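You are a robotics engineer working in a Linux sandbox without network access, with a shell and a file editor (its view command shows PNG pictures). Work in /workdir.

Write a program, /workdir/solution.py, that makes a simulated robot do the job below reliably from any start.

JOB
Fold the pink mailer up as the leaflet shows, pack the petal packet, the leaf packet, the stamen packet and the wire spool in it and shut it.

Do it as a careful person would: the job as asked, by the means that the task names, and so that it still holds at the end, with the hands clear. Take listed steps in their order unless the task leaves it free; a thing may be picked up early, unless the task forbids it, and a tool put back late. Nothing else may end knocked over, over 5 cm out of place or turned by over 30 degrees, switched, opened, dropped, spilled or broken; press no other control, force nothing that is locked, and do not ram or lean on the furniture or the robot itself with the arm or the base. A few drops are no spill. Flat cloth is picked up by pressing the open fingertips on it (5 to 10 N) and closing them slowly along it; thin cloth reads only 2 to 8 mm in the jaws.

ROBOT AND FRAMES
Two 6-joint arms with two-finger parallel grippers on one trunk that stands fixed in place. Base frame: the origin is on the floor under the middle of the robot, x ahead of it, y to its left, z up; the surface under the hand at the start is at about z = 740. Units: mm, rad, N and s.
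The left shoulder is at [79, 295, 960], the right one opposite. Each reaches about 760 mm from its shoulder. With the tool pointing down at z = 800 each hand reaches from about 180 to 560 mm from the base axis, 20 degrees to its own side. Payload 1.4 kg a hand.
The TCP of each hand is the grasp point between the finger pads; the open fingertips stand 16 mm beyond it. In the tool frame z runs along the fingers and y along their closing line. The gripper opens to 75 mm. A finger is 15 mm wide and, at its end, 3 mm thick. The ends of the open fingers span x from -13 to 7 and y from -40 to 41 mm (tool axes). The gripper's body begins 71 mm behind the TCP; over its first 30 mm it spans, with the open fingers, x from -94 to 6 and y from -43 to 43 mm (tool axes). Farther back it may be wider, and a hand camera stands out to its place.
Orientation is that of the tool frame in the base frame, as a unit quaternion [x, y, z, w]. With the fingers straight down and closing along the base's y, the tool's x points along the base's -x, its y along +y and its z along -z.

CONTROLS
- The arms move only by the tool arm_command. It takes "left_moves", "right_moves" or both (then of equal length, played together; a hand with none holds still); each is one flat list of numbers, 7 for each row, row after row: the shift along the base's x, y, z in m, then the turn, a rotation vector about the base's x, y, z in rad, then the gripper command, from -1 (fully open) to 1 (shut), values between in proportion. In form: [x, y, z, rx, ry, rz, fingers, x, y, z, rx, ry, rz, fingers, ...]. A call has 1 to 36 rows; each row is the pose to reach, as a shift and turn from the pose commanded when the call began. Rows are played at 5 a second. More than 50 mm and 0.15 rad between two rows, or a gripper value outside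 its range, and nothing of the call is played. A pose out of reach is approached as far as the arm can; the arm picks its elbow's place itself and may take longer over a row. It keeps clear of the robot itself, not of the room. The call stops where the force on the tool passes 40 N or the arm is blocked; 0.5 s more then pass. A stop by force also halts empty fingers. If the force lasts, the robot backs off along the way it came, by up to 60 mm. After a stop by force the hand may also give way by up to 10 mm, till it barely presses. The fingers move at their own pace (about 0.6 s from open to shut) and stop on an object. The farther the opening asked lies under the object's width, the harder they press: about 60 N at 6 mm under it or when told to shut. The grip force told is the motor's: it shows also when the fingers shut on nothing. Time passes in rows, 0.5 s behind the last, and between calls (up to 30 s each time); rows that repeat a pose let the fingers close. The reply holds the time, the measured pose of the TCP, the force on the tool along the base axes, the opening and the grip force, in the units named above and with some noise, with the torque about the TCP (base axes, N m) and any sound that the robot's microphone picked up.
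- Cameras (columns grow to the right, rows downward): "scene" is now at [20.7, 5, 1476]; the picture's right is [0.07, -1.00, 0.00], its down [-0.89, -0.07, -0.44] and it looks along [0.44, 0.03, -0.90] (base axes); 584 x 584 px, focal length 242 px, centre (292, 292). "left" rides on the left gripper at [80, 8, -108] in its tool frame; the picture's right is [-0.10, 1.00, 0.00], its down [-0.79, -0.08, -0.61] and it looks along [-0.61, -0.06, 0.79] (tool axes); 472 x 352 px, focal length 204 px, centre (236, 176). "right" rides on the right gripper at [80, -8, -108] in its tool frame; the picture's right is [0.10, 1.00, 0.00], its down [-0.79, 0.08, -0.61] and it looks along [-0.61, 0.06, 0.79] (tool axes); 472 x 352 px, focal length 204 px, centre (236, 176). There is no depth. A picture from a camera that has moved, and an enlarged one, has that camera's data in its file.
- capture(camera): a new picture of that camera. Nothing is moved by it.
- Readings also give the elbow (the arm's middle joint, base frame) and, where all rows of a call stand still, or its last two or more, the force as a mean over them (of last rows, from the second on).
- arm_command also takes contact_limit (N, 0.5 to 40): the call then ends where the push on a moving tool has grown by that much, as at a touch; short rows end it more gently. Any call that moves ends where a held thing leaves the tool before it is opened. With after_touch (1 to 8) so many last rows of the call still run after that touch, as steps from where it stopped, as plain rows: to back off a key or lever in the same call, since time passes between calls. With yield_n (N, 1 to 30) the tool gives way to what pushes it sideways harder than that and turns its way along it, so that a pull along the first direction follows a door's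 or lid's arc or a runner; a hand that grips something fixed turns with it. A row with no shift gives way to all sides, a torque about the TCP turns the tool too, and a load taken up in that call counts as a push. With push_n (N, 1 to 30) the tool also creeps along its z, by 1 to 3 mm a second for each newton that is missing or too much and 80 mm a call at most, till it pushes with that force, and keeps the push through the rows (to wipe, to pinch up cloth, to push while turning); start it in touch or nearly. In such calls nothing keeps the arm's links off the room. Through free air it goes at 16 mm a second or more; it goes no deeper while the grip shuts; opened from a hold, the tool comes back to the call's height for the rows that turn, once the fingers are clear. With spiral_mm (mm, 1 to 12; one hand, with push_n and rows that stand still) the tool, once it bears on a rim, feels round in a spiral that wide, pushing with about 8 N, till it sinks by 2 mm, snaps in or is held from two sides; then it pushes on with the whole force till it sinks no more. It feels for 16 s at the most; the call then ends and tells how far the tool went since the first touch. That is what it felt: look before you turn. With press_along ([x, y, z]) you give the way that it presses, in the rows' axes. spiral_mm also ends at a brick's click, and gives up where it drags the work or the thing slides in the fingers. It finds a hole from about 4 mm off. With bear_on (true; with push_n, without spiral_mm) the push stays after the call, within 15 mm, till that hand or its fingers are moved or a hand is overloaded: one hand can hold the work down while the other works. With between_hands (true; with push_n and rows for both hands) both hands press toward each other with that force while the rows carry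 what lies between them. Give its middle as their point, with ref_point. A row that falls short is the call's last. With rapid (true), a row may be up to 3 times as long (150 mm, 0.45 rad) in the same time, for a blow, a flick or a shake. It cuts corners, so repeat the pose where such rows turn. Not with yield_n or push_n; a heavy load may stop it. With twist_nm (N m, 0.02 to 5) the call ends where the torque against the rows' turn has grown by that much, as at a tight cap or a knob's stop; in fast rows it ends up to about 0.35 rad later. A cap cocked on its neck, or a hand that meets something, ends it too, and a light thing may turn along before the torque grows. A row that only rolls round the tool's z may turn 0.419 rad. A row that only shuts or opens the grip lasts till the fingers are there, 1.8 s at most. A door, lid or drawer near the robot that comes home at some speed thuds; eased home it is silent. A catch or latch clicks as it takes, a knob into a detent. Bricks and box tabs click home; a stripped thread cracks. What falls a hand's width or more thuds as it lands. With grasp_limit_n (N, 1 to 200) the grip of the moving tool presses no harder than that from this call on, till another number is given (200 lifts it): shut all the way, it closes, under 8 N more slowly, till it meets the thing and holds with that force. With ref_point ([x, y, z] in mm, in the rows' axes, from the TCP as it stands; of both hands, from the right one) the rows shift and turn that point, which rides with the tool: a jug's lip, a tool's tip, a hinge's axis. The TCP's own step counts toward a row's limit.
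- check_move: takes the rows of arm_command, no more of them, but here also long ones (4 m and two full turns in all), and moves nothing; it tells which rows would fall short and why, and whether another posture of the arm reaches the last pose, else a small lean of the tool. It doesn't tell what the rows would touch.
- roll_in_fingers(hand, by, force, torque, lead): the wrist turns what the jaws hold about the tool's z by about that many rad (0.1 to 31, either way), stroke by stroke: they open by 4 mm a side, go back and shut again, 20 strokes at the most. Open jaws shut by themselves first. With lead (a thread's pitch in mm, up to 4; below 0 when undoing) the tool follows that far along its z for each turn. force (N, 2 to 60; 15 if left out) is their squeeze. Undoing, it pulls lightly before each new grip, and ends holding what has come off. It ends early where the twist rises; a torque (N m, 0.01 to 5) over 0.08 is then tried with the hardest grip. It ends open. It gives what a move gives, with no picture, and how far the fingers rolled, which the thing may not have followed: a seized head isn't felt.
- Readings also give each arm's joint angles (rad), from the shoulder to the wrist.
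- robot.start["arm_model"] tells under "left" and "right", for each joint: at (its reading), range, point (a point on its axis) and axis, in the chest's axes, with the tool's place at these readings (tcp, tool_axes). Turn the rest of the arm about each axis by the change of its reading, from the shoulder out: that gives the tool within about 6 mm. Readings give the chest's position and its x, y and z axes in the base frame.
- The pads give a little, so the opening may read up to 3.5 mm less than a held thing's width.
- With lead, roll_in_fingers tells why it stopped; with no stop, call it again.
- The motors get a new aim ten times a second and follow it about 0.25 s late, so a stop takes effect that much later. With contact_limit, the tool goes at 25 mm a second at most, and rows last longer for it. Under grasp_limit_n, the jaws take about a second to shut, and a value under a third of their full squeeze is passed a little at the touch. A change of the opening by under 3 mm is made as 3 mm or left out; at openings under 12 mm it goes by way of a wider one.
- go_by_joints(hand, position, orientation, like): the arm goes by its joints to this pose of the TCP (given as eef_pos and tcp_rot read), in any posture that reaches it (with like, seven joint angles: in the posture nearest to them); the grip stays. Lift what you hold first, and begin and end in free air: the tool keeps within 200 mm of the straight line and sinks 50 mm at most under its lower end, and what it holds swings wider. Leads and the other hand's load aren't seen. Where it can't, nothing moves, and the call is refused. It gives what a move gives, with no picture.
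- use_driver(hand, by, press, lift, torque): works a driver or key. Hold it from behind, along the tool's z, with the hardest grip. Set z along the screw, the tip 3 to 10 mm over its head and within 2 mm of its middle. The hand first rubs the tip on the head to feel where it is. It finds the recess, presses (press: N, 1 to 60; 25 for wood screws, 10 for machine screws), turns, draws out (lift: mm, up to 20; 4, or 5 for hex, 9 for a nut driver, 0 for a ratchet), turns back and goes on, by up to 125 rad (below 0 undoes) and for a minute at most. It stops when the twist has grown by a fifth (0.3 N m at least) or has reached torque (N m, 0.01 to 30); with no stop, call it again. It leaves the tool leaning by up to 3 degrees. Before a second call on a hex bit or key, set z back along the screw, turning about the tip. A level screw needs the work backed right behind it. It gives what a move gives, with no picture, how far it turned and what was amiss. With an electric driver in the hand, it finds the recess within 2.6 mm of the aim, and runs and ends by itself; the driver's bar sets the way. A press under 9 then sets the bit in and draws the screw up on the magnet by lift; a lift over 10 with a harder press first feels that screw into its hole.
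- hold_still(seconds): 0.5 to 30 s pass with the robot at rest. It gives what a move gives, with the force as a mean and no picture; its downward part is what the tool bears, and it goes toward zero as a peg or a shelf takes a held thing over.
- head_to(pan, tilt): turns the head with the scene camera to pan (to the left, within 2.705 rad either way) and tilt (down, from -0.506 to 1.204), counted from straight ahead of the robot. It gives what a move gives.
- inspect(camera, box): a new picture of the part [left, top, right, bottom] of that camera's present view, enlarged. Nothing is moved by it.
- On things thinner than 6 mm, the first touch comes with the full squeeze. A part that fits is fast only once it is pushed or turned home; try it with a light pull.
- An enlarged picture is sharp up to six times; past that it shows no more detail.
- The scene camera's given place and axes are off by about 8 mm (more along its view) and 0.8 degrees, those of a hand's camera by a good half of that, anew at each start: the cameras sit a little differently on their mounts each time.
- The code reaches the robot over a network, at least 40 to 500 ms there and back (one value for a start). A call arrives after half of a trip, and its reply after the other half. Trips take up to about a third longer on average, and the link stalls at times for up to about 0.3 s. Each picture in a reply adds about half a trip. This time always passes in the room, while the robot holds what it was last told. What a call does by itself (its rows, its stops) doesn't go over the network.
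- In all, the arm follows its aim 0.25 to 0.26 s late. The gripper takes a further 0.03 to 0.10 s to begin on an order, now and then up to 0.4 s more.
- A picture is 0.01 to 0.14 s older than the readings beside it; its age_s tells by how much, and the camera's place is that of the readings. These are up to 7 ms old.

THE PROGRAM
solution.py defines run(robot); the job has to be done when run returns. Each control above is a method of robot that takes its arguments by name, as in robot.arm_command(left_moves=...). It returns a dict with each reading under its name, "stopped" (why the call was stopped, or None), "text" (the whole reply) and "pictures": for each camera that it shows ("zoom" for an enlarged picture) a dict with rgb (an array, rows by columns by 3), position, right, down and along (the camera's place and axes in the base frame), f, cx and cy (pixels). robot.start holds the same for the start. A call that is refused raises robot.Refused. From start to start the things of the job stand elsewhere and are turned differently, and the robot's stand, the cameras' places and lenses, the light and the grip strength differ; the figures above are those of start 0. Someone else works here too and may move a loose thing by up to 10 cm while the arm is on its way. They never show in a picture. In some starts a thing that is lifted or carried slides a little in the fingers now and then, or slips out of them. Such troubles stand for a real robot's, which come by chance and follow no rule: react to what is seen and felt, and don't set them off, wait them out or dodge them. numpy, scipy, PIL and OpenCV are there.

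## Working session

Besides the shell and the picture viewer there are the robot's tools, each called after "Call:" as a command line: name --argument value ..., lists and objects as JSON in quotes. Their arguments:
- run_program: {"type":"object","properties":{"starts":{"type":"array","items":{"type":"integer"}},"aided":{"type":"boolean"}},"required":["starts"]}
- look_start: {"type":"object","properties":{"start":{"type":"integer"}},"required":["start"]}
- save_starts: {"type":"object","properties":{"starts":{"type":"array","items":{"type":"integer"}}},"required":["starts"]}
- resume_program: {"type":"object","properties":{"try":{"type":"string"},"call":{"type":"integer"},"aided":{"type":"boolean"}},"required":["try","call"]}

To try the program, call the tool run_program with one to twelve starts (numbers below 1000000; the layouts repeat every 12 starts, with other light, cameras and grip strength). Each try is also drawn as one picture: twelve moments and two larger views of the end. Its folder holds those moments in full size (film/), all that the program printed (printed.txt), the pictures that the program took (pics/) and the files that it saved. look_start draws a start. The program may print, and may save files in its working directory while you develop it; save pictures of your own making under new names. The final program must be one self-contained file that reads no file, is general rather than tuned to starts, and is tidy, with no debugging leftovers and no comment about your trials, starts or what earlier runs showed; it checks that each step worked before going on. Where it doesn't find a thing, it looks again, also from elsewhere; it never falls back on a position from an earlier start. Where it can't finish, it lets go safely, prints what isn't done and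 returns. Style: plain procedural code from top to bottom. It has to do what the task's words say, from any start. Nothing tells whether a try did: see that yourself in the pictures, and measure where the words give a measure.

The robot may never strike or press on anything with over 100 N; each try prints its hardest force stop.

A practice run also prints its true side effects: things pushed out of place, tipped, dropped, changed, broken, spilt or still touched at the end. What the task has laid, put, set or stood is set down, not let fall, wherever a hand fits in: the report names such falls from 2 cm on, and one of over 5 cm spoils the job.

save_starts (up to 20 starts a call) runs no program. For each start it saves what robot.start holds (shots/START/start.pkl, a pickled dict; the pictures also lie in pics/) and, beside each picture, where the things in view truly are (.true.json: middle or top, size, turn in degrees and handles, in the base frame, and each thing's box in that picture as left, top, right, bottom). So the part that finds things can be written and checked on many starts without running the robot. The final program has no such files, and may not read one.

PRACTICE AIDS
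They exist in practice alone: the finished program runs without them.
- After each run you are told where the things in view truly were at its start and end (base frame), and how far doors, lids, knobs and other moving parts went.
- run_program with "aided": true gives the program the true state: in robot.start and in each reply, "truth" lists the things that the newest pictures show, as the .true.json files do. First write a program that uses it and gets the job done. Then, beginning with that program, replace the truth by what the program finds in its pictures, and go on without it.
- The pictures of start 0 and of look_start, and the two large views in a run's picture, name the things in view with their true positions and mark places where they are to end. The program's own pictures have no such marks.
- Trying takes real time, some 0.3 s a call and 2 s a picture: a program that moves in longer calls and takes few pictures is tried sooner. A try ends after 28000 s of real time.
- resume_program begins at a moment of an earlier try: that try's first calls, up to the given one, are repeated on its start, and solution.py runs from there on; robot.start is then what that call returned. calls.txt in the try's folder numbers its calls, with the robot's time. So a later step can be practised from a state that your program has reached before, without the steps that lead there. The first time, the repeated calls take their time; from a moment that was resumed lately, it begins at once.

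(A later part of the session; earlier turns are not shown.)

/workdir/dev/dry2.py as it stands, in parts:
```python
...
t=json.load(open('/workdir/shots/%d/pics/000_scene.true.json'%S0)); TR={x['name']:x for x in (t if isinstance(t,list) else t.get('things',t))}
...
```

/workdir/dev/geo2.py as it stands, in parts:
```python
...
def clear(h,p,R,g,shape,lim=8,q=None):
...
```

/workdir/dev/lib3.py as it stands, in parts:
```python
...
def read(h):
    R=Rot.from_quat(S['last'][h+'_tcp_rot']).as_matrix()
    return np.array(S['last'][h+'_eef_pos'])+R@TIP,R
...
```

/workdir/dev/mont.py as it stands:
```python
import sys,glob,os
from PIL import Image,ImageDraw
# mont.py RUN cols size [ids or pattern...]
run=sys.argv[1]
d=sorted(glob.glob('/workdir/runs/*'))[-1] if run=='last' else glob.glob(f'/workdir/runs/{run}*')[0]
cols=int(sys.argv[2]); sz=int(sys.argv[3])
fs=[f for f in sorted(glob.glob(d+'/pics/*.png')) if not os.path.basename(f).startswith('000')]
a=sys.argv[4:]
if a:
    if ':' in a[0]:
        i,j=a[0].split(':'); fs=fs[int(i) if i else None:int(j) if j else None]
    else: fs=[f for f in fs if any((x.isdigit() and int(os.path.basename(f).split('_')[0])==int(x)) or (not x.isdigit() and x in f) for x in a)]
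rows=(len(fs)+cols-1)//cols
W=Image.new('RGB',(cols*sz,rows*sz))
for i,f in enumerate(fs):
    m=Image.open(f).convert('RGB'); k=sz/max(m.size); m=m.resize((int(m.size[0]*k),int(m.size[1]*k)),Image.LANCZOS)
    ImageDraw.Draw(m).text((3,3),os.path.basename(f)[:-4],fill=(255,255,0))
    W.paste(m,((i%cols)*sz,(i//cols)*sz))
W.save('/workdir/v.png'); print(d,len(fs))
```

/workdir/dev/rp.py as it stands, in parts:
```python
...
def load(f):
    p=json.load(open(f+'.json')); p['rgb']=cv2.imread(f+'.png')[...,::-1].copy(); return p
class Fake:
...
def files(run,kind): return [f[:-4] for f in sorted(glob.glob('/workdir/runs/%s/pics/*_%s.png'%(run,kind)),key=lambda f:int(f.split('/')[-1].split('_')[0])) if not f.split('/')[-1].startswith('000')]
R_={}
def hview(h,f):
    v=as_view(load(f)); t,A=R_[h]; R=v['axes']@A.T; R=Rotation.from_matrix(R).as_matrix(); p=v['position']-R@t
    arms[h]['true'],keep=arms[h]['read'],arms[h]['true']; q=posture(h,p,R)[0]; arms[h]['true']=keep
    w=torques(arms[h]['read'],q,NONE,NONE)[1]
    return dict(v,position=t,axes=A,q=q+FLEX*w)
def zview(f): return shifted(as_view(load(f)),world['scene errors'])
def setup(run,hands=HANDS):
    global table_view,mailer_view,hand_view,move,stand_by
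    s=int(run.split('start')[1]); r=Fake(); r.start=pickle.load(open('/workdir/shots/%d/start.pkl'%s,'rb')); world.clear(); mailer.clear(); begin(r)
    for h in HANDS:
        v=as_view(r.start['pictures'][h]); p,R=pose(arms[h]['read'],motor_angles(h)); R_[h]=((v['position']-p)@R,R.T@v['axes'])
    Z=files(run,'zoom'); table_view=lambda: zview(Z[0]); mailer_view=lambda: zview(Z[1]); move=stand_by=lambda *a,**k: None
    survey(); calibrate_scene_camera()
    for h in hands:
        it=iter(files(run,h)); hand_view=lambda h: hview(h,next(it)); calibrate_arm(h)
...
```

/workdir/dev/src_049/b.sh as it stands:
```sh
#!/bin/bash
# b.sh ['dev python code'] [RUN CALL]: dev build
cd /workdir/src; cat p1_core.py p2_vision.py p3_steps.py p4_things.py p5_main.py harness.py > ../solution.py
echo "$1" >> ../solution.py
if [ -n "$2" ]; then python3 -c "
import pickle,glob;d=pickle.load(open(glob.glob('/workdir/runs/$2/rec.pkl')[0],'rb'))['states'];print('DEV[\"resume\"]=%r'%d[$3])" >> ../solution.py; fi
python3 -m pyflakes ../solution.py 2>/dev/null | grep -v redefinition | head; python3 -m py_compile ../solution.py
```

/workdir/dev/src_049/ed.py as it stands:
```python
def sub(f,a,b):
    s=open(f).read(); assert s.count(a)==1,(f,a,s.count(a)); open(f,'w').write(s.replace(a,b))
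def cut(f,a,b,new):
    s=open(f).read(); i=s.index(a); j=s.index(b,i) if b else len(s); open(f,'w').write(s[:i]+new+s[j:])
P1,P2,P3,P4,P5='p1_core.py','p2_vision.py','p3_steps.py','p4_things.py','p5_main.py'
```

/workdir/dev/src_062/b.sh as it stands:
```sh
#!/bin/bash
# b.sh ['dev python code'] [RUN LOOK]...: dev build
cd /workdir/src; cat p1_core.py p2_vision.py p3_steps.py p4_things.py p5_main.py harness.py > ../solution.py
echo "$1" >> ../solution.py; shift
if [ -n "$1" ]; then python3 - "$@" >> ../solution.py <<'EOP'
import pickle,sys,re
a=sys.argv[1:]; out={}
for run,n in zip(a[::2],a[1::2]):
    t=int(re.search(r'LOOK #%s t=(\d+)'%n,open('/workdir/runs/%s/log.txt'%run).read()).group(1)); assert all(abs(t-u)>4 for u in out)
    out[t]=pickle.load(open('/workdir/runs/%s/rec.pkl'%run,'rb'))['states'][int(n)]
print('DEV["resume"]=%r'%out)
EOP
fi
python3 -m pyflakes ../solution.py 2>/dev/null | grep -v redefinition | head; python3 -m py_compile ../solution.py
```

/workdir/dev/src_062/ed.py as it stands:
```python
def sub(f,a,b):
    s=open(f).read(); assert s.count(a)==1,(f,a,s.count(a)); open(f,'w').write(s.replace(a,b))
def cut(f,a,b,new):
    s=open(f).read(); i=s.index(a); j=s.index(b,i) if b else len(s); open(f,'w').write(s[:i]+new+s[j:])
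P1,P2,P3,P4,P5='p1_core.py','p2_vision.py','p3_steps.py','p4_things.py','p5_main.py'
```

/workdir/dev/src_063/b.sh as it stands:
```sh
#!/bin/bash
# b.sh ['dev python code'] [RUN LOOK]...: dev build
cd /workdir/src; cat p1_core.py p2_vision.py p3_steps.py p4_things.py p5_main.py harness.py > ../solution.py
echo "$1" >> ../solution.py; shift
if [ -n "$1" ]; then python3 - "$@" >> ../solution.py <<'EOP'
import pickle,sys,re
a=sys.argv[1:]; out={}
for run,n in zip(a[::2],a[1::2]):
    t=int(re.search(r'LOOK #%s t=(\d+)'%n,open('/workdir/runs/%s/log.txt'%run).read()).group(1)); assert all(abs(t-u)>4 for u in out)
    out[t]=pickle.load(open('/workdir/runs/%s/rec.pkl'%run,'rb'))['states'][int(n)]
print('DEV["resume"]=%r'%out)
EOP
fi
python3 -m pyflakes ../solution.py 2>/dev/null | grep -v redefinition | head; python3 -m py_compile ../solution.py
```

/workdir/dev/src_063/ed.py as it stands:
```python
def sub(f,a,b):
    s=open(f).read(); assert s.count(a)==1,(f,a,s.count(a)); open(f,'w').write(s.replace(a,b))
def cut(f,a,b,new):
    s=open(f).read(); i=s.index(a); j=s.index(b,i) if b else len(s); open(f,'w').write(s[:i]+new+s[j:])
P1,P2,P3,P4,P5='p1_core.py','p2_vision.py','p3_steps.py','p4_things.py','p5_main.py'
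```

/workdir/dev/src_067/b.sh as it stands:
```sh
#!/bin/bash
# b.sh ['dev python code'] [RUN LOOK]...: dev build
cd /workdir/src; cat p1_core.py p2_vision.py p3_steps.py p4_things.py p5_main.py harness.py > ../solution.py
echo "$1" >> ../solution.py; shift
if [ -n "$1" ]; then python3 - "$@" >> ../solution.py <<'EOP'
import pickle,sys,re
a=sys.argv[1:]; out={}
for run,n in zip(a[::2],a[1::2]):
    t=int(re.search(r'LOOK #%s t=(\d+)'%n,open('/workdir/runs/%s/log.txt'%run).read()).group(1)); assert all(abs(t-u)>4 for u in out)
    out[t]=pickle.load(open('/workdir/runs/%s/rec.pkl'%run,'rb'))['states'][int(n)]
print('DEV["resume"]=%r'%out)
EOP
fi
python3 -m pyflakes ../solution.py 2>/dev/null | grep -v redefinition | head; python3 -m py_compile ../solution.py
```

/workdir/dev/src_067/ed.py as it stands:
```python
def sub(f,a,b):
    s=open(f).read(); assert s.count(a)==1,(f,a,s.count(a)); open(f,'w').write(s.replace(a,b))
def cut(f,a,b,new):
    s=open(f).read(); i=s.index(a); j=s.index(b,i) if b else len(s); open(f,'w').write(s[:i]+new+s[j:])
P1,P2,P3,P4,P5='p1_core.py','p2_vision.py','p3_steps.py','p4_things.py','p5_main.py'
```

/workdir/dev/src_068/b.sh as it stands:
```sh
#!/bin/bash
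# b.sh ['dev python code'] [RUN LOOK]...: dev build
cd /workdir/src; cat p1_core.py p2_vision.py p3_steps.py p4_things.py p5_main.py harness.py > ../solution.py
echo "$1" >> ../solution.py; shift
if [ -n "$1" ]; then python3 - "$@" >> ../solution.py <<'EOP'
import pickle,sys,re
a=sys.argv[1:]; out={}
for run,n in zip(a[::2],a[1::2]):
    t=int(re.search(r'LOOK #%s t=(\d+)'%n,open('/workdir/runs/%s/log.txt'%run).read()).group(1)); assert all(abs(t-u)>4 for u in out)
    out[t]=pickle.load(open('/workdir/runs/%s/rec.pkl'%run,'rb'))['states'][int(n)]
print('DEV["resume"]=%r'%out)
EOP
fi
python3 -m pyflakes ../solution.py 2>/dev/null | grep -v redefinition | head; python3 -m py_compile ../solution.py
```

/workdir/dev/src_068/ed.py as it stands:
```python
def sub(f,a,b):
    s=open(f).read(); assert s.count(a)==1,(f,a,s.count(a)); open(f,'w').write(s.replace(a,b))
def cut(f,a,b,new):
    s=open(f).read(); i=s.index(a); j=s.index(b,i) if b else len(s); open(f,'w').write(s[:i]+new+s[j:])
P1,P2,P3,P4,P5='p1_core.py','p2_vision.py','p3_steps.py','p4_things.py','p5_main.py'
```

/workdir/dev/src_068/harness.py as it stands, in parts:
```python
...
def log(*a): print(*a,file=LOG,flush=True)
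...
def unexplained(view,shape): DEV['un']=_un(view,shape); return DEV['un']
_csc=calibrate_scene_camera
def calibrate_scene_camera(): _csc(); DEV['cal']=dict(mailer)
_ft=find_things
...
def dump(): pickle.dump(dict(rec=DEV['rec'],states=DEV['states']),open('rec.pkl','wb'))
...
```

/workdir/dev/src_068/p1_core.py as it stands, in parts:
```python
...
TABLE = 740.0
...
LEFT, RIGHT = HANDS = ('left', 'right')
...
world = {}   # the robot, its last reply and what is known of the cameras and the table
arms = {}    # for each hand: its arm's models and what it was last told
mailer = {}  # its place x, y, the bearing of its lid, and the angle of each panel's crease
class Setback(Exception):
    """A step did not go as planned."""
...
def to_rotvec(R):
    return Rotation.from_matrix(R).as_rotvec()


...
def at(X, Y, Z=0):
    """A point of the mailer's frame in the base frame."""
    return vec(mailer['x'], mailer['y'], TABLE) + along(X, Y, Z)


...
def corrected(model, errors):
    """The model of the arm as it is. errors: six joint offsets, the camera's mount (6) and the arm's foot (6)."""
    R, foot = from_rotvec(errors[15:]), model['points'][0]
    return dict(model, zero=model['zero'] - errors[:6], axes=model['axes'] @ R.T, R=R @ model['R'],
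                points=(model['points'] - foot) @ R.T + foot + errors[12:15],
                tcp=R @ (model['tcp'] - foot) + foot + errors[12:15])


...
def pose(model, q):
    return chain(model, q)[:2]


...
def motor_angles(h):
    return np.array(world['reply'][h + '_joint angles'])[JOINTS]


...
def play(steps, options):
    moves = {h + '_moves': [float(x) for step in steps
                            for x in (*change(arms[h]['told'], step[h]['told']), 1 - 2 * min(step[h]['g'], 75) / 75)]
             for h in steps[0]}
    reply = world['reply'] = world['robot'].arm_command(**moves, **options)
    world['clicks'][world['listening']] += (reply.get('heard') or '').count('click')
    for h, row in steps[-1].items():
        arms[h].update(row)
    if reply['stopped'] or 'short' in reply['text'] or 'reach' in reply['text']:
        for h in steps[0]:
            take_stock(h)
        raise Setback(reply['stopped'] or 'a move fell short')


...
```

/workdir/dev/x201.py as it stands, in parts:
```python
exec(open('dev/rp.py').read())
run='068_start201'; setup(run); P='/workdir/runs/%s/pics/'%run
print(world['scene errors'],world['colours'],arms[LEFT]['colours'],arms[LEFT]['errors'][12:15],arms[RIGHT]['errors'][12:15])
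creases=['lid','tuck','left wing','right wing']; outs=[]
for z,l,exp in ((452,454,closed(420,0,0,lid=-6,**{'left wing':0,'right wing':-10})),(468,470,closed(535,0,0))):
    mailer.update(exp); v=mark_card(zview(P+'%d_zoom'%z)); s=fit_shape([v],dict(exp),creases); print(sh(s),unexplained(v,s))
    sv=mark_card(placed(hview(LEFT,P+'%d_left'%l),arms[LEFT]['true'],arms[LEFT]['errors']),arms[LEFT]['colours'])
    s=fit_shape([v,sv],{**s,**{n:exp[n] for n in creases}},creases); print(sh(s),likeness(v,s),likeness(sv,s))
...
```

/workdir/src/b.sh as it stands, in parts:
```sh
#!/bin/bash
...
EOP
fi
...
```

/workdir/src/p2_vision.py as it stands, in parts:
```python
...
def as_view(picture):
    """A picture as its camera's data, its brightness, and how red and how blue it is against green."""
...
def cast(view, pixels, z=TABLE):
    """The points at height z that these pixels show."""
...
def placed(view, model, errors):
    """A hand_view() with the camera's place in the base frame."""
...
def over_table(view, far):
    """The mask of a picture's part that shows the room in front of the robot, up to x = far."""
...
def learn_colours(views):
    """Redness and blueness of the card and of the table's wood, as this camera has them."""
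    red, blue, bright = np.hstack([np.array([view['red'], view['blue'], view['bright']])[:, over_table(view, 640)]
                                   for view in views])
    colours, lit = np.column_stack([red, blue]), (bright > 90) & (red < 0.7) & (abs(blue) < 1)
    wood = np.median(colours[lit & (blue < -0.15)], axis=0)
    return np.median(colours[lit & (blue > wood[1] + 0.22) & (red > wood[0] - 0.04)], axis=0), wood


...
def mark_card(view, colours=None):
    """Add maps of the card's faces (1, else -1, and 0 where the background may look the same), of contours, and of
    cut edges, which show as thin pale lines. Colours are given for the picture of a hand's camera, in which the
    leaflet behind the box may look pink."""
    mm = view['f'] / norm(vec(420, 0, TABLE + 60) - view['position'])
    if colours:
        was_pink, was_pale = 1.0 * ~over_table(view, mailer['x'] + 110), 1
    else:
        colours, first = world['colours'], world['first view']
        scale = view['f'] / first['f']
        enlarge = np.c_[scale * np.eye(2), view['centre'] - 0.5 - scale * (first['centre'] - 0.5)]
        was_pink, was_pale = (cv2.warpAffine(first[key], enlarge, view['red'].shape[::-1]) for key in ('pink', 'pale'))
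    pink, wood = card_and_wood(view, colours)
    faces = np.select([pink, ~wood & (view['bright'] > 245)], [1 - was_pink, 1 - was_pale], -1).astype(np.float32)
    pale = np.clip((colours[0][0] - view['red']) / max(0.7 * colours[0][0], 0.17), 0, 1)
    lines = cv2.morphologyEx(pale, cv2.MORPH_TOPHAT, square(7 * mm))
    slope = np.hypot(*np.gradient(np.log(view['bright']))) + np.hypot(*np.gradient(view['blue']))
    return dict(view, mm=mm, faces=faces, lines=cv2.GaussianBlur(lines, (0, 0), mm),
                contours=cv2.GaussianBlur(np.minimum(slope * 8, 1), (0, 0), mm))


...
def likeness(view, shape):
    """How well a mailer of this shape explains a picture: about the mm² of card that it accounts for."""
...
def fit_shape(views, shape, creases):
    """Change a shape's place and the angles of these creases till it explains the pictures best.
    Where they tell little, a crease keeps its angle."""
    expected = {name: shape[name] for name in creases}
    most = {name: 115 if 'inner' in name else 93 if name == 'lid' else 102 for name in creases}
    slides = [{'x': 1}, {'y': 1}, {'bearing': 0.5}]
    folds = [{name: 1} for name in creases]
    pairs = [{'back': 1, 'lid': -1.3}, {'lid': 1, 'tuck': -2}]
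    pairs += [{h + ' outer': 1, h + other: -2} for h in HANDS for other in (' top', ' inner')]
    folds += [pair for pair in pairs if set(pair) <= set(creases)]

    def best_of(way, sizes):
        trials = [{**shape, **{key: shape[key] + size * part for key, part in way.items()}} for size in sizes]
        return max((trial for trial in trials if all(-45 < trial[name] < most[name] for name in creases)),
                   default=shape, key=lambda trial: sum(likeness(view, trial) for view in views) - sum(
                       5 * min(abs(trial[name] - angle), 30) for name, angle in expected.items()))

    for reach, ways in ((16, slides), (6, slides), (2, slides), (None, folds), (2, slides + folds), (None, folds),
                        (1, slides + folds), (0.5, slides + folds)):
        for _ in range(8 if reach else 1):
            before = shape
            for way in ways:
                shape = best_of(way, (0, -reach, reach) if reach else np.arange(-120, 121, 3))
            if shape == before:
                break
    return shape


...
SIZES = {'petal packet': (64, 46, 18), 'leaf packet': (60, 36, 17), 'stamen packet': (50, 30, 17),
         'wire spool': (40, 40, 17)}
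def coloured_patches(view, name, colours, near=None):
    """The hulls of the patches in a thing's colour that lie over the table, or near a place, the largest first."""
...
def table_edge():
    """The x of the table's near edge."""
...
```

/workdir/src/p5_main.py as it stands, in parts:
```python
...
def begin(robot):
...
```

```bash
cd /workdir/src; python3 - <<'EOF'
from ed import *
sub(P2,'''    return np.median(colours[lit & (blue > wood[1] + 0.22) & (red > wood[0] - 0.04)], axis=0), wood
''','''    return np.median(colours[lit & (blue > wood[1] + 0.22) & (red + np.maximum(blue, 0) > 0.14)], axis=0), wood
''')
EOF
cd ..; python3 dev/col.py 2>&1 | grep -v Warn | sed -n 19,24p
cat > dev/x_mount.py <<'EOF'
exec(open('dev/rp.py').read())
for s in (0,1,2,200,201,5000,700001):
    r=Fake(); r.start=pickle.load(open('shots/%d/start.pkl'%s,'rb')); begin(r); h=LEFT
    v=as_view(r.start['pictures'][h]); p,R=pose(arms[h]['read'],motor_angles(h)); print(s,(v['position']-p)@R,np.degrees(to_rotvec(R.T@v['axes'])),v['f'],r.start['pictures']['scene']['f'],arms[h]['read']['points'][0])
EOF
python3 dev/x_mount.py; ls dev/*.py | tr '\n' ' '
```

```text
7 right   0.38  -0.08 213.41   0.29  -0.50   0.25 170.86   0.38  -0.09   0.27  -0.47   0.98   1.00
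700003 right   0.34   0.02 207.00   0.25  -0.40   0.21 160.78   0.33   0.02   0.25  -0.38   0.98   1.00
117 scene   0.26   0.02 224.47   0.23  -0.43   0.15 152.26   0.27   0.01   0.23  -0.42   1.00   0.98
5004 scene   0.25   0.06 227.97   0.20  -0.37   0.13 140.73   0.25   0.06   0.20  -0.37   1.00   0.99
5018 scene   0.35  -0.01 192.37   0.21  -0.37   0.16 177.09   0.35  -0.02   0.24  -0.39   1.00   0.99
118 left   0.28   0.07 178.68   0.18  -0.33   0.14 141.98   0.28   0.07   0.19  -0.34   1.00   0.99
0 [  80.     7.8 -124.1] [-28.5 -31.2  91.7] 204.4 241.9 [ 60.  300.  919.1]
1 [  79.9    7.2 -124.6] [-28.5 -31.4  91.7] 204.4 249.1 [ 60.  300.  919.1]
2 [  80.     7.2 -124.3] [-28.5 -31.3  91.8] 204.4 291.4 [ 60.  300.  919.1]
200 [  79.9    7.3 -124.1] [-28.5 -31.3  91.7] 204.4 243.2 [ 60.  300.  919.1]
201 [  79.7    8.  -124.2] [-28.4 -31.3  91.7] 204.4 281.8 [ 60.  300.  919.1]
5000 [  79.3    7.8 -124. ] [-28.4 -31.3  91.8] 204.4 288.6 [ 60.  300.  919.1]
700001 [  80.1    7.6 -124.4] [-28.4 -31.4  91.8] 204.4 267.3 [ 60.  300.  919.1]
dev/a2.py dev/a3.py dev/a4.py dev/a5.py dev/a6.py dev/a7.py dev/a8.py dev/a9.py dev/c1.py dev/c25.py dev/c26.py dev/c27.py dev/cal_const.py dev/card.py dev/col.py dev/col2.py dev/devlib.py dev/dry.py dev/dry2.py dev/dry3.py dev/dry4.py dev/dry5.py dev/e1.py dev/e10.py dev/e11.py dev/e12.py dev/e13.py dev/e14.py dev/e15.py dev/e16.py dev/e17.py dev/e18.py dev/e19.py dev/e2.py dev/e20.py dev/e21.py dev/e22.py dev/e23.py dev/e3.py dev/e4.py dev/e5.py dev/e6.py dev/e7.py dev/e8.py dev/e9.py dev/gauge.py dev/geo.py dev/geo2.py dev/kin.py dev/lib0.py dev/lib1.py dev/lib2.py dev/lib3.py dev/mont.py dev/o1.py dev/o2.py dev/o3.py dev/off.py dev/opt.py dev/plot.py dev/rp.py dev/sol_046_dev.py dev/starts.py dev/steps.py dev/steps_old1.py dev/sv.py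 dev/t1.py dev/t10.py dev/t11.py dev/t12.py dev/t13.py dev/t2.py dev/t3.py dev/t4.py dev/t5.py dev/t6.py dev/t7.py dev/t8.py dev/t9.py dev/top.py dev/v1.py dev/v2.py dev/v3.py dev/v4.py dev/v5.py dev/v6.py dev/vis0.py dev/w.py dev/x1.py dev/x2.py dev/x201.py dev/x3.py dev/x4.py dev/x5.py dev/x6.py dev/x7.py dev/x8.py dev/x_mount.py dev/x_slide.py 
```

```bash
cd /workdir/src; python3 - <<'EOF'
from ed import *
sub(P2,'''    most = {name: 115 if 'inner' in name else 93 if name == 'lid' else 102 for name in creases}
''','''    least = {name: -20 if name in ('lid', 'tuck') else -45 for name in creases}
    most = {name: 115 if 'inner' in name else 93 if name == 'lid' else 102 for name in creases}
''')
sub(P2,"if all(-45 < trial[name] < most[name] for name in creases)),","if all(least[name] < trial[name] < most[name] for name in creases)),")
EOF
cd ..; cat > dev/lidv.py <<'EOF'
exec(open('dev/rp.py').read())
import base64,zlib
from multiprocessing import Pool
cv2.setNumThreads(1)
r=Fake(); r.start=pickle.load(open('shots/0/start.pkl','rb')); begin(r)
for h in HANDS:
    v=as_view(r.start['pictures'][h]); p,R=pose(arms[h]['read'],motor_angles(h)); R_[h]=((v['position']-p)@R,R.T@v['axes'])
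def recs(run):
    d=pickle.load(open('/workdir/runs/%s/rec.pkl'%run,'rb')); fs=sorted(glob.glob('/workdir/runs/%s/pics/*.json'%run),key=lambda f:int(f.split('/')[-1].split('_')[0]))
    metas=[(f,json.load(open(f))) for f in fs]; j=0
    for r in d['rec']:
        while not(abs(metas[j][1]['f']-r['pic']['f'])<.01 and abs(metas[j][1]['cx']-r['pic']['cx'])<.01 and np.allclose(metas[j][1]['position'],r['pic']['position'],atol=.2)): j+=1
        r['file']=metas[j][0][:-5]; j+=1
    return d
def state(d,call): return pickle.loads(zlib.decompress(base64.b85decode(d['states'][call])))
def one(run):
    d=recs(run); out=[]; calls=sorted(d['states'])
    for i,r in enumerate(d['rec']):
        if r['by']!='side_view': continue
        z=d['rec'][i-1]; c=min([c for c in calls if c>=r['call']],default=None)
        if c is None: continue
        s=state(d,c); prev=state(d,max(k for k in calls if k<r['call'])); world.update(s['world'])
        for k in('pink','pale','table'): world['first view'][k]=np.float32(world['first view'][k])
        A=s['arms'][LEFT]; arms[LEFT].update(A,true=corrected(A['read'],A['errors']))
        creases=[n for n in('lid','tuck','left wing','right wing') if n in prev['world']['creased']|s['world']['creased']]
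        mailer.clear(); mailer.update(r['mailer']); v=mark_card(zview(z['file'])); sv=mark_card(placed(hview(LEFT,r['file']),arms[LEFT]['true'],A['errors']),A['colours'])
        f=fit_shape([v,sv],{**mailer,**{n:z['mailer'][n] for n in creases}},creases); t=r['truth']; o=s['mailer']
        out.append((run,r['call'],t['lid'],t['tuck'],o['lid']-t['lid'],o['tuck']-t['tuck'],f['lid']-t['lid'],f['tuck']-t['tuck'],f['x']-o['x'],z['file'],r['file']))
    return out
if __name__=='__main__':
    runs=[d[5:] for p in sys.argv[1:] for d in sorted(glob.glob('runs/%s*'%p))]
    R=sum(Pool(2).map(one,runs,1),[]); pickle.dump(R,open('dev/lidv.pkl','wb'))
    A=np.array([r[2:9] for r in R])
    for lo,hi in((-30,20),(20,75),(75,100)):
        B=A[(A[:,0]>lo)&(A[:,0]<=hi)]; print(lo,hi,len(B),'mean',B.mean(0),'sd',B.std(0),'max',abs(B).max(0))
    for r in R:
        if max(abs(r[6]),abs(r[7])/2)>5: print(*[x if isinstance(x,str) else round(x) for x in r[:9]])
EOF
time OMP_NUM_THREADS=1 python3 dev/lidv.py 066 067
```

```text
-30 20 22 mean [-1.1 61.9 -1.5  3.7  0.6 -2.3  2.2] sd [2.4 2.  3.2 4.  2.7 7.7 4.5] max [ 6.7 66.8  6.6 10.8  5.5 26.1 11. ]
20 75 24 mean [46.9 65.3  1.8 -1.5  1.4 -1.1 -0. ] sd [ 7.7 11.4  1.3  2.   1.2  2.6  0.6] max [ 73.  103.6   3.1   5.2   3.    5.7   1. ]
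75 100 28 mean [91.3 88.3 -1.2 -1.3 -2.3 -0.4 -0.1] sd [0.1 0.1 2.8 4.7 3.2 4.8 0.4] max [91.5 88.4  8.3 10.9  9.  10.9  1. ]
066_start41 533 -6 66 3 -3 3 -24 0
066_start41 564 91 88 -5 2 -5 11 0
066_start41 591 92 88 -2 8 -6 11 0
066_start45 410 -3 64 2 -1 2 -26 0
066_start47 435 91 88 1 -4 -8 4 -1
067_start49 427 0 60 -4 5 -6 6 -4
067_start52 442 91 88 0 -4 -8 2 0
067_start54 435 92 88 1 -3 -6 8 0
067_start55 453 91 88 -8 2 -7 2 0
067_start55 462 92 88 -8 1 -9 2 0
067_start59 411 0 62 -6 6 -6 6 0
real	0m48.916s
user	1m32.206s
sys	0m0.491s
```

```bash
cd /workdir/src; python3 - <<'EOF'
from ed import *
sub(P2,"1.0 * ~over_table(view, mailer['x'] + 110), 1","1.0 * ~over_table(view, world['edge'] + 480), 1")
EOF
cd ..; time OMP_NUM_THREADS=1 python3 dev/lidv.py 066 067; sed -i "s/survey(); calibrate_scene_camera()/survey(); calibrate_scene_camera(); world['edge']=table_edge()/" dev/rp.py; python3 dev/x201.py
```

```text
-30 20 22 mean [-1.1 61.9 -1.5  3.7 -1.4  3.5  0.3] sd [2.4 2.  3.2 4.  2.8 3.8 3.6] max [ 6.7 66.8  6.6 10.8  6.2 10.7  9. ]
20 75 24 mean [46.9 65.3  1.8 -1.5  1.4 -1.1 -0. ] sd [ 7.7 11.4  1.3  2.   1.2  2.6  0.6] max [ 73.  103.6   3.1   5.2   3.    5.7   1. ]
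75 100 28 mean [91.3 88.3 -1.2 -1.3 -2.3 -0.4 -0.1] sd [0.1 0.1 2.8 4.7 3.2 4.8 0.4] max [91.5 88.4  8.3 10.9  9.  10.9  1. ]
066_start36 446 1 62 -6 8 -6 9 0
066_start41 564 91 88 -5 2 -5 11 0
066_start41 591 92 88 -2 8 -6 11 0
066_start47 435 91 88 1 -4 -8 4 -1
067_start52 411 1 61 -6 10 -6 11 0
067_start52 442 91 88 0 -4 -8 2 0
067_start54 435 92 88 1 -3 -6 8 0
067_start55 422 1 61 -7 11 -6 10 0
067_start55 453 91 88 -8 2 -7 2 0
067_start55 462 92 88 -8 1 -9 2 0
[ -5.6  -0.  -22.7  -0.   -0.   -0. ] (array([0.2, 0. ], dtype=float32), array([ 0.2, -0.3], dtype=float32)) (array([0.1, 0.1], dtype=float32), array([ 0.2, -0.3], dtype=float32)) [-25.7 -11.4 -11.3] [-17.7  -6.9  -8.4]
x=423 y=1 bearing=-1 lid=-1 tuck=62 left wing=0 right wing=-11 0.00028684742211471104
x=423 y=1 bearing=-1 lid=-3 tuck=66 left wing=-0 right wing=-8 35902.22419400084 28150.814135568802
x=534 y=2 bearing=2 lid=45 tuck=-6 left wing=88 right wing=90 6.213032456880985e-05
x=534 y=2 bearing=2 lid=44 tuck=60 left wing=88 right wing=8 18331.134154179308 16602.14006924643
real	0m53.948s
user	1m41.500s
sys	0m0.444s
```

View /workdir/v.png

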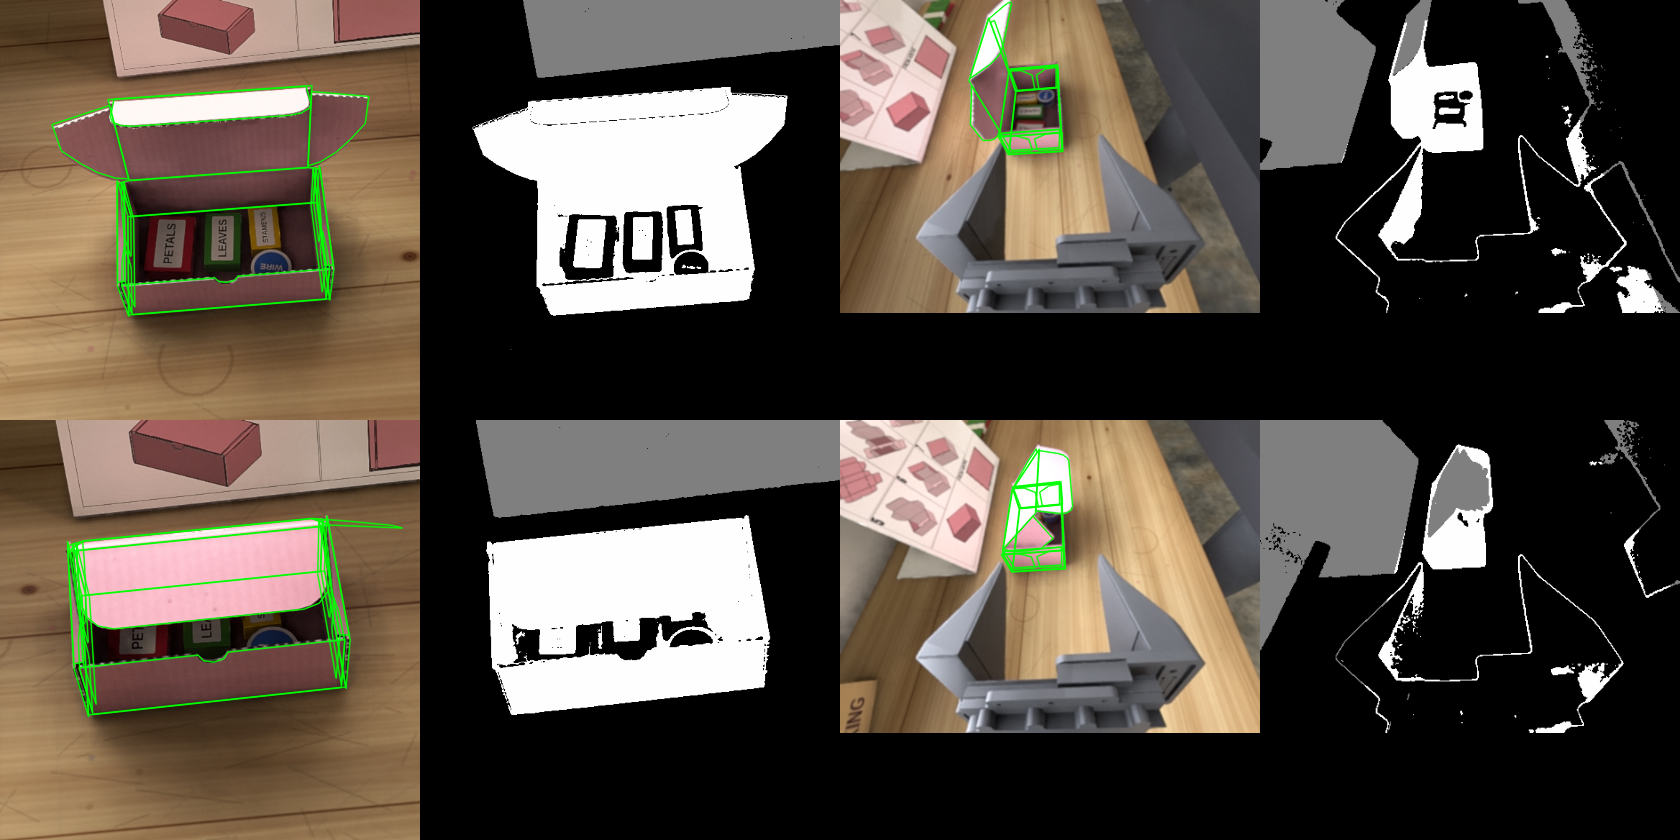

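```bash
cd /workdir; cat >> dev/x201.py <<'EOF'
for w in(0,8,20,35,50,65,80,88): print(w,*['%.0f'%likeness(u,{**s,'right wing':w}) for u in(v,sv)])
EOF
python3 dev/x201.py | tail -8
cat > dev/wingv.py <<'EOF'
src=open('dev/lidv.py').read().split("if __name__")[0]
src=src.replace("        out.append((run","        g=lambda n,ws: max(sum(likeness(u,{**f,n:w}) for u in(v,sv)) for w in ws)\n        if t['lid']<75: print(run,round(t['lid']),*['%s %.0f fit %.0f gain(out-in) %.0f'%(n[0],t.get(n,-99),f[n],g(n,range(-20,66,3))-g(n,range(79,98,3))) for n in('left wing','right wing')])\n        out.append((run")
exec(src)
if __name__=='__main__': Pool(2).map(one,[d[5:] for p in sys.argv[1:] for d in sorted(glob.glob('runs/%s*'%p))],1)
EOF
OMP_NUM_THREADS=1 python3 dev/wingv.py 066 067 | sort -k2,2n
```

```text
0 18243 15998
8 18323 16575
20 18417 16116
35 18388 16116
50 18332 16116
65 18317 16116
80 18562 16116
88 18601 16116
067_start53 -7 l 0 fit -1 gain(out-in) 6151 r -10 fit -6 gain(out-in) 5880
066_start41 -6 l 0 fit -1 gain(out-in) 6471 r -10 fit -10 gain(out-in) 6498
066_start44 -4 l 1 fit 2 gain(out-in) 5851 r -12 fit -10 gain(out-in) 5855
067_start57 -4 l 0 fit -2 gain(out-in) 5457 r -10 fit -14 gain(out-in) 5700
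066_start45 -3 l 0 fit 0 gain(out-in) 5700 r -10 fit -10 gain(out-in) 6099
067_start48 -3 l 0 fit 0 gain(out-in) 5238 r -10 fit -12 gain(out-in) 5916
067_start54 -3 l 0 fit 0 gain(out-in) 5536 r -11 fit -14 gain(out-in) 6113
066_start37 0 l 0 fit -2 gain(out-in) 5874 r -12 fit -16 gain(out-in) 6025
066_start39 0 l 0 fit 1 gain(out-in) 4756 r -11 fit -8 gain(out-in) 5183
066_start43 0 l 0 fit 0 gain(out-in) 5208 r -10 fit -8 gain(out-in) 4952
066_start46 0 l 0 fit 2 gain(out-in) 4954 r -11 fit -13 gain(out-in) 5752
066_start47 0 l 0 fit -0 gain(out-in) 5578 r -10 fit -14 gain(out-in) 5714
067_start49 0 l 0 fit -1 gain(out-in) 4783 r -12 fit -14 gain(out-in) 5174
067_start50 0 l 0 fit 1 gain(out-in) 5065 r -10 fit -1 gain(out-in) 5063
067_start51 0 l 0 fit -2 gain(out-in) 5290 r -11 fit -13 gain(out-in) 5114
067_start59 0 l 0 fit -2 gain(out-in) 5212 r -10 fit -14 gain(out-in) 5072
066_start36 1 l 0 fit -2 gain(out-in) 4985 r -11 fit -14 gain(out-in) 5176
066_start40 1 l 0 fit 1 gain(out-in) 5175 r -10 fit -14 gain(out-in) 4913
067_start52 1 l 0 fit -2 gain(out-in) 5633 r -10 fit -12 gain(out-in) 5194
067_start55 1 l 0 fit -1 gain(out-in) 5036 r -10 fit -18 gain(out-in) 4993
067_start56 1 l 1 fit -0 gain(out-in) 5076 r -10 fit -14 gain(out-in) 5253
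067_start58 1 l 0 fit -4 gain(out-in) 5685 r -10 fit -16 gain(out-in) 5477
066_start36 41 l 88 fit 88 gain(out-in) -613 r 88 fit 89 gain(out-in) -87
066_start41 41 l 88 fit 89 gain(out-in) -471 r 88 fit 88 gain(out-in) -227
066_start44 41 l 88 fit 88 gain(out-in) -535 r 88 fit 90 gain(out-in) -75
067_start48 41 l 88 fit 87 gain(out-in) -503 r 88 fit 89 gain(out-in) -84
067_start53 41 l 88 fit 90 gain(out-in) -480 r 88 fit 88 gain(out-in) -192
066_start40 42 l 88 fit 89 gain(out-in) -522 r 88 fit 88 gain(out-in) -70
066_start45 42 l 88 fit 88 gain(out-in) -496 r 88 fit 90 gain(out-in) -57
067_start50 42 l 88 fit 90 gain(out-in) -524 r 88 fit 86 gain(out-in) -139
067_start58 43 l 88 fit 90 gain(out-in) -476 r 88 fit 88 gain(out-in) -437
067_start54 44 l 88 fit 89 gain(out-in) -474 r 88 fit 89 gain(out-in) -271
067_start55 44 l 88 fit 87 gain(out-in) -456 r 88 fit 88 gain(out-in) -89
066_start43 45 l 88 fit 88 gain(out-in) -568 r 88 fit 90 gain(out-in) -32
066_start46 46 l 88 fit 88 gain(out-in) -423 r 88 fit 89 gain(out-in) -232
067_start51 47 l 88 fit 88 gain(out-in) -617 r 88 fit 88 gain(out-in) -244
067_start52 47 l 88 fit 88 gain(out-in) -499 r 88 fit 88 gain(out-in) -251
067_start57 47 l 88 fit 88 gain(out-in) -464 r 88 fit 90 gain(out-in) -225
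066_start37 48 l 88 fit 88 gain(out-in) -510 r 88 fit 88 gain(out-in) -208
066_start39 48 l 88 fit 88 gain(out-in) -516 r 88 fit 88 gain(out-in) -187
066_start47 48 l 88 fit 88 gain(out-in) -535 r 88 fit 90 gain(out-in) -224
067_start49 48 l 88 fit 88 gain(out-in) -390 r 88 fit 88 gain(out-in) -224
067_start56 48 l 88 fit 89 gain(out-in) -565 r 88 fit 89 gain(out-in) -293
067_start59 48 l 88 fit 88 gain(out-in) -423 r 88 fit 90 gain(out-in) -217
067_start56 68 l 88 fit 89 gain(out-in) -538 r 88 fit 89 gain(out-in) -387
066_start39 73 l 88 fit 88 gain(out-in) -458 r 89 fit 88 gain(out-in) -260
```

```bash
cd /workdir/src; python3 - <<'EOF'
from ed import *
sub(P2,'''                       5 * min(abs(trial[name] - angle), 30) for name, angle in expected.items()))
''','''                       trust[name] * min(abs(trial[name] - angle), 30) for name, angle in expected.items()))
''')
sub(P2,'''    least = {name: -20''','''    trust = {name: 30 if 'wing' in name and angle > 70 else 5 for name, angle in expected.items()}
    least = {name: -20''')
sub(P2,'''    Where they tell little, a crease keeps its angle."""''','''    Where they tell little, as of a wing in the box, a crease keeps its angle."""''')
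EOF
cd ..; python3 dev/x201.py | sed -n 5p; for s in 209 211; do echo $s; grep -n -B7 -A1 "go_by" runs/068_start$s/calls.txt | sed 's/^[0-9]*[-:]//' | awk '{printf "%s:%d:%s ", $1,$2,substr($4,1,3)}'; echo; ls runs/068_start$s/pics/*.png | sed 's/.*\///;s/.png//;s/_zoom/z/;s/_left/l/;s/_right/r/' | tail -n +30 | tr '\n' ' '; echo; done
```

```text
x=534 y=2 bearing=2 lid=45 tuck=58 left wing=88 right wing=88 18599.84137918201 16108.72568907485
209
168:319:arm 169:321:arm 170:325:arm 171:325:ins 172:331:arm 173:334:arm 174:336:arm 175:337:go_ 176:338:go_ 177:339:arm 178:342:arm 179:344:arm 180:346:arm 181:347:go_ 182:348:go_ 183:350:arm -:0: 211:444:arm 212:446:arm 213:452:arm 214:455:arm 215:459:arm 216:463:arm 217:468:arm 218:469:go_ 219:471:arm 220:474:arm 221:475:arm 222:477:arm 223:478:go_ 224:479:go_ 225:481:arm 
070z 073z 075z 076z 077z 078z 079z 081z 084l 094z 096z 097z 098z 099z 101z 102z 105r 114z 117z 118z 119z 120z 121z 122z 125l 134z 136z 137z 139z 140z 141z 142z 145r 154z 156z 157z 158z 159z 160z 161z 168z 171z 172z 173z 174z 175z 176z 183z 185z 186z 187z 188z 189z 190z 200z 205z 224z 238z 247z 273z 280z 294z 317z 339z 353z 368z 402z 408z 421z 455z 457z 458z 459z 460z 461z 462z 465l 474z 476z 477z 478z 479z 480z 483l 491z 493z 494z 495z 496z 500r 508z 510z 511z 514r 522z 538z 540l 554z 556l 563z 565l 579z 582l 
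211
133:265:ins 134:266:ins 135:266:ins 136:269:arm 137:274:arm 138:277:arm 139:279:arm 140:280:go_ 141:281:go_ 142:283:arm 143:285:arm 144:287:arm 145:289:arm 146:291:go_ 147:292:go_ 148:294:arm 
070z 073z 075z 076z 077z 078z 079z 084r 093z 095z 096z 097z 098z 100z 103l 113z 115z 116z 117z 118z 119z 123l 132z 134z 135z 136z 137z 138z 146z 148z 149z 150z 151z 152z 159z 161z 162z 164z 165z 166z 186z 200z 210z 226z 240z 263z 285z 299z 314z 341z 355z 389z 394z 397z 398z 399z 400z 401z 404l 412z 414z 415z 416z 417z 420l 429z 431z 432z 433z 436r 445z 447z 448z 451r 458z 460z 461z 464r 473z 489z 491l 504z 507l 521z 523l 
```

```bash
cd /workdir; sed -n 183,236p runs/068_start209/calls.txt | awk '{printf "%s:%d:%s ", $1,$2,substr($4,1,3)}'; python3 dev/mont.py 068_start209 4 330 200 205 224 238 247 273 280 294
```

```text
183:350:arm 184:354:arm 185:356:arm 186:361:arm 187:362:arm 188:362:ins 189:368:arm 190:371:arm 191:373:arm 192:375:arm 193:377:arm 194:380:arm 195:383:arm 196:387:arm 197:389:hol 198:393:arm 199:398:arm 200:398:ins 201:403:arm 202:406:arm 203:413:arm 204:417:arm 205:424:hol 206:428:arm 207:432:arm 208:433:ins 209:437:arm 210:441:arm 211:444:arm 212:446:arm 213:452:arm 214:455:arm 215:459:arm 216:463:arm 217:468:arm 218:469:go_ 219:471:arm 220:474:arm 221:475:arm 222:477:arm 223:478:go_ 224:479:go_ 225:481:arm 226:484:arm 227:487:arm 228:491:arm 229:493:arm 230:493:ins 231:498:arm 232:502:arm 233:504:arm 234:507:arm 235:510:arm 236:514:arm /workdir/runs/068_start209 8
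```

View /workdir/v.png

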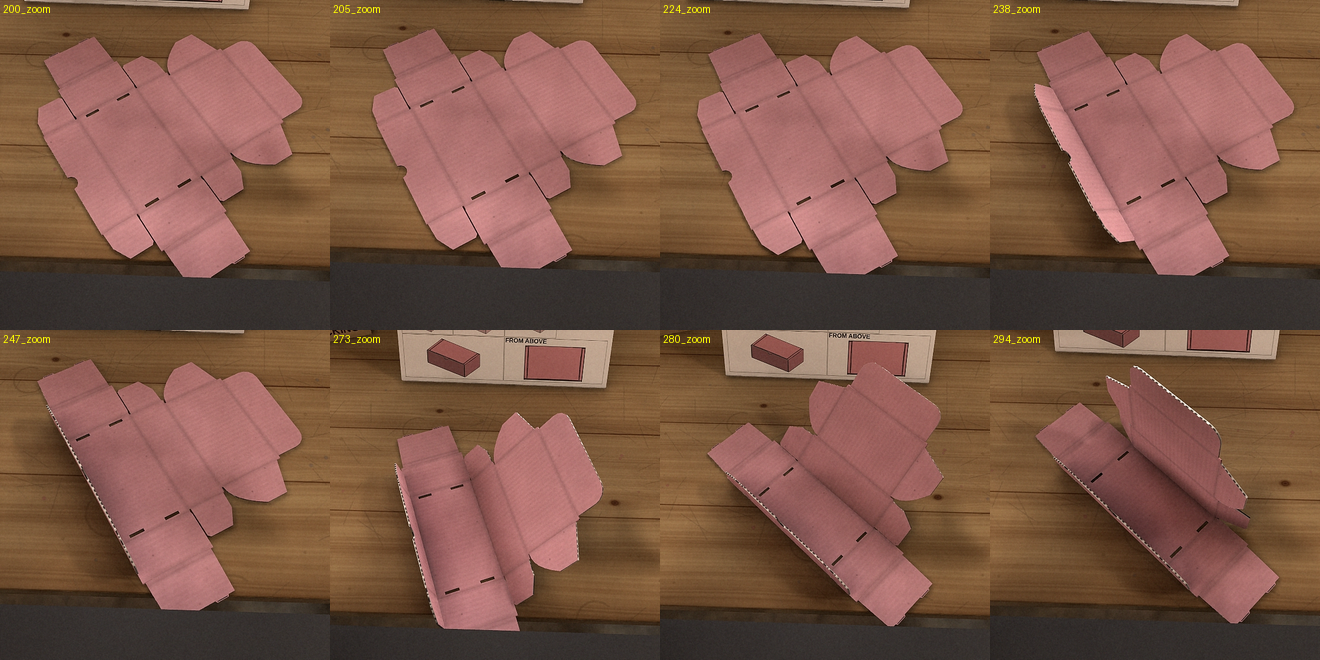

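```bash
cd /workdir/src; python3 - <<'EOF'
from ed import *
sub('harness.py','''_csc=calibrate_scene_camera
def calibrate_scene_camera(): _csc(); DEV['cal']=dict(mailer)''','''_csc=settle_frame
def settle_frame(): x=at(0,0); _csc(); DEV['cal']=dict(mailer); log('settle',at(0,0)-x,'edge',table_edge())''')
sub(P1,'''        raise Setback(reply['stopped'] or 'a move fell short')''','''        raise Setback(reply['stopped'] or f"a move of the {' and '.join(steps[0])} hand fell short")''')
EOF
cd ..; python3 dev/dry2.py 10 | cut -c1-150 | head -12; cat > dev/x_settle.py <<'EOF'
exec(open('dev/rp.py').read())
for s in (200,202,203,208,209):
    run='068_start%d'%s; setup(run); x=at(0,0); p0=[pose(arms[h]['true'],arms[h]['q'])[0] for h in HANDS]; e0=table_edge(); settle_frame(); T={t['name']:t for t in json.load(open('shots/%d/pics/000_scene.true.json'%s))['things']}
    print(s,'before',x[:2],'after',at(0,0)[:2],'true',T['pink mailer']['centre'][:2],'edge',e0,table_edge(),[pose(arms[h]['true'],arms[h]['q'])[0]-p for h,p in zip(HANDS,p0)],world['colours'])
    Z=files(run,'zoom'); v=mark_card(zview(Z[2])); f=fit_shape([v],dict(mailer),[]); print('   look',f['x'],f['y'],unexplained(v,f))
    ov=zview(Z[3]); print('  ',[(n[:2],[cast(ov,hl[:,0],TABLE+10).mean(0)[:2] for hl in coloured_patches(ov,n,world['colours'])],T[n]['centre'][:2]) for n in SIZES])
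EOF
python3 dev/x_settle.py
```

```text
calibrate t=4 n=2 
park leaf packet t=24 n=10 [ 36 180  15] [ 550.  440. -180.] 
park petal packet t=43 n=18 [46  0 15] [400. 440.   0.] 
park stamen packet t=63 n=26 [ 30 180  15] [ 400. -440. -180.] 
park wire spool t=83 n=34 [40. 51.  0.] [ 505. -440.  -21.] 
slide_blank t=99 n=39 
slide_blank t=114 n=44 
raise_front t=148 n=55 
fold_front t=180 n=62 
raise_back t=230 n=75 
fold_back t=275 n=84 
fold_ears right t=349 n=102 {'l UNREACH take_panel:2': (8, 0, 0)}
200 before [324.3 -21.8] after [334.6 -24.1] true [336.0, -20.0] edge 175 185 [array([10.3, -2.3, -0. ]), array([10.3, -2.3, -0. ])] (array([0.2, 0.1], dtype=float32), array([ 0.1, -0.3], dtype=float32))
   look 335.08019411222176 -24.067411486545655 1.5892692539987152e-05
   [('pe', [], [299.0, 227.0]), ('le', [], [505.0, 178.0]), ('st', [array([ 445. , -427.8])], [447.0, -442.0]), ('wi', [], [223.0, -444.0])]
202 before [352.3  77.6] after [334.1  89.7] true [338.0, 94.0] edge 225 205 [array([-18.2,  12.1,  -0. ]), array([-18.2,  12.1,   0. ])] (array([0.4, 0. ], dtype=float32), array([ 0.3, -0.4], dtype=float32))
   look 334.1441119420768 89.69713309327756 0.0
   [('pe', [array([457.1, 363. ])], [455.0, 384.0]), ('le', [array([323.4, 355.5])], [326.0, 397.0]), ('st', [], [490.0, -230.0]), ('wi', [array([ 294.4, -192.1])], [297.0, -198.0])]
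203 before [372. -29.] after [371.5 -18.6] true [376.0, -20.0] edge 205 205 [array([-0.4, 10.4,  0. ]), array([-0.4, 10.4,  0. ])] (array([0.1, 0.1], dtype=float32), array([ 0.1, -0.3], dtype=float32))
   look 371.0160812862497 -19.054116315730973 0.0
   [('pe', [], [261.0, 221.0]), ('le', [], [398.0, 224.0]), ('st', [array([ 577.9, -396.9])], [590.0, -398.0]), ('wi', [array([ 335.8, -351.8])], [343.0, -364.0])]
208 before [468.7 -84.5] after [448.9 -88.5] true [457.0, -83.0] edge 270 250 [array([-19.8,  -4. ,   0. ]), array([-19.8,  -4. ,  -0. ])] (array([0.3, 0. ], dtype=float32), array([ 0.2, -0.4], dtype=float32))
   look 448.4436396782572 -88.51118150052102 0.0
   [('pe', [], [401.0, 248.0]), ('le', [array([576.4, 184.2])], [579.0, 212.0]), ('st', [array([ 571.8, -334.3])], [587.0, -330.0]), ('wi', [], [418.0, -429.0])]
209 before [384.2  27.9] after [369.2  40.9] true [375.0, 28.0] edge 220 205 [array([-15. ,  12.9,  -0. ]), array([-15. ,  12.9,  -0. ])] (array([ 0.4, -0. ], dtype=float32), array([ 0.3, -0.4], dtype=float32))
   look 369.19612638582 40.369312972038415 0.00010790299520735402
   [('pe', [], [414.0, 375.0]), ('le', [array([553.5, 290.7])], [560.0, 277.0]), ('st', [], [420.0, -349.0]), ('wi', [array([ 603.6, -120.1])], [609.0, -137.0])]
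```

```bash
cd /workdir; sed -i 's/ov=zview(Z\[3\])/ov=zview(Z[4])/; s/for s in (200,202,203,208,209)/for s in (200,203)/' dev/x_settle.py; python3 dev/x_settle.py | grep "pe'"; src/b.sh ""; rm -rf dev/src_069; cp -r src dev/src_069
```

```text
   [('pe', [array([293.3, 216.3])], [299.0, 227.0]), ('le', [array([499.2, 173.6])], [505.0, 178.0]), ('st', [array([ 445.1, -437.9])], [447.0, -442.0]), ('wi', [array([ 226.4, -450. ])], [223.0, -444.0])]
   [('pe', [array([260.1, 217.2]), array([ 186.2, -506.8])], [261.0, 221.0]), ('le', [array([394.5, 216.9])], [398.0, 224.0]), ('st', [array([ 571. , -393.6])], [590.0, -398.0]), ('wi', [array([ 340.7, -364.8])], [343.0, -364.0])]
```

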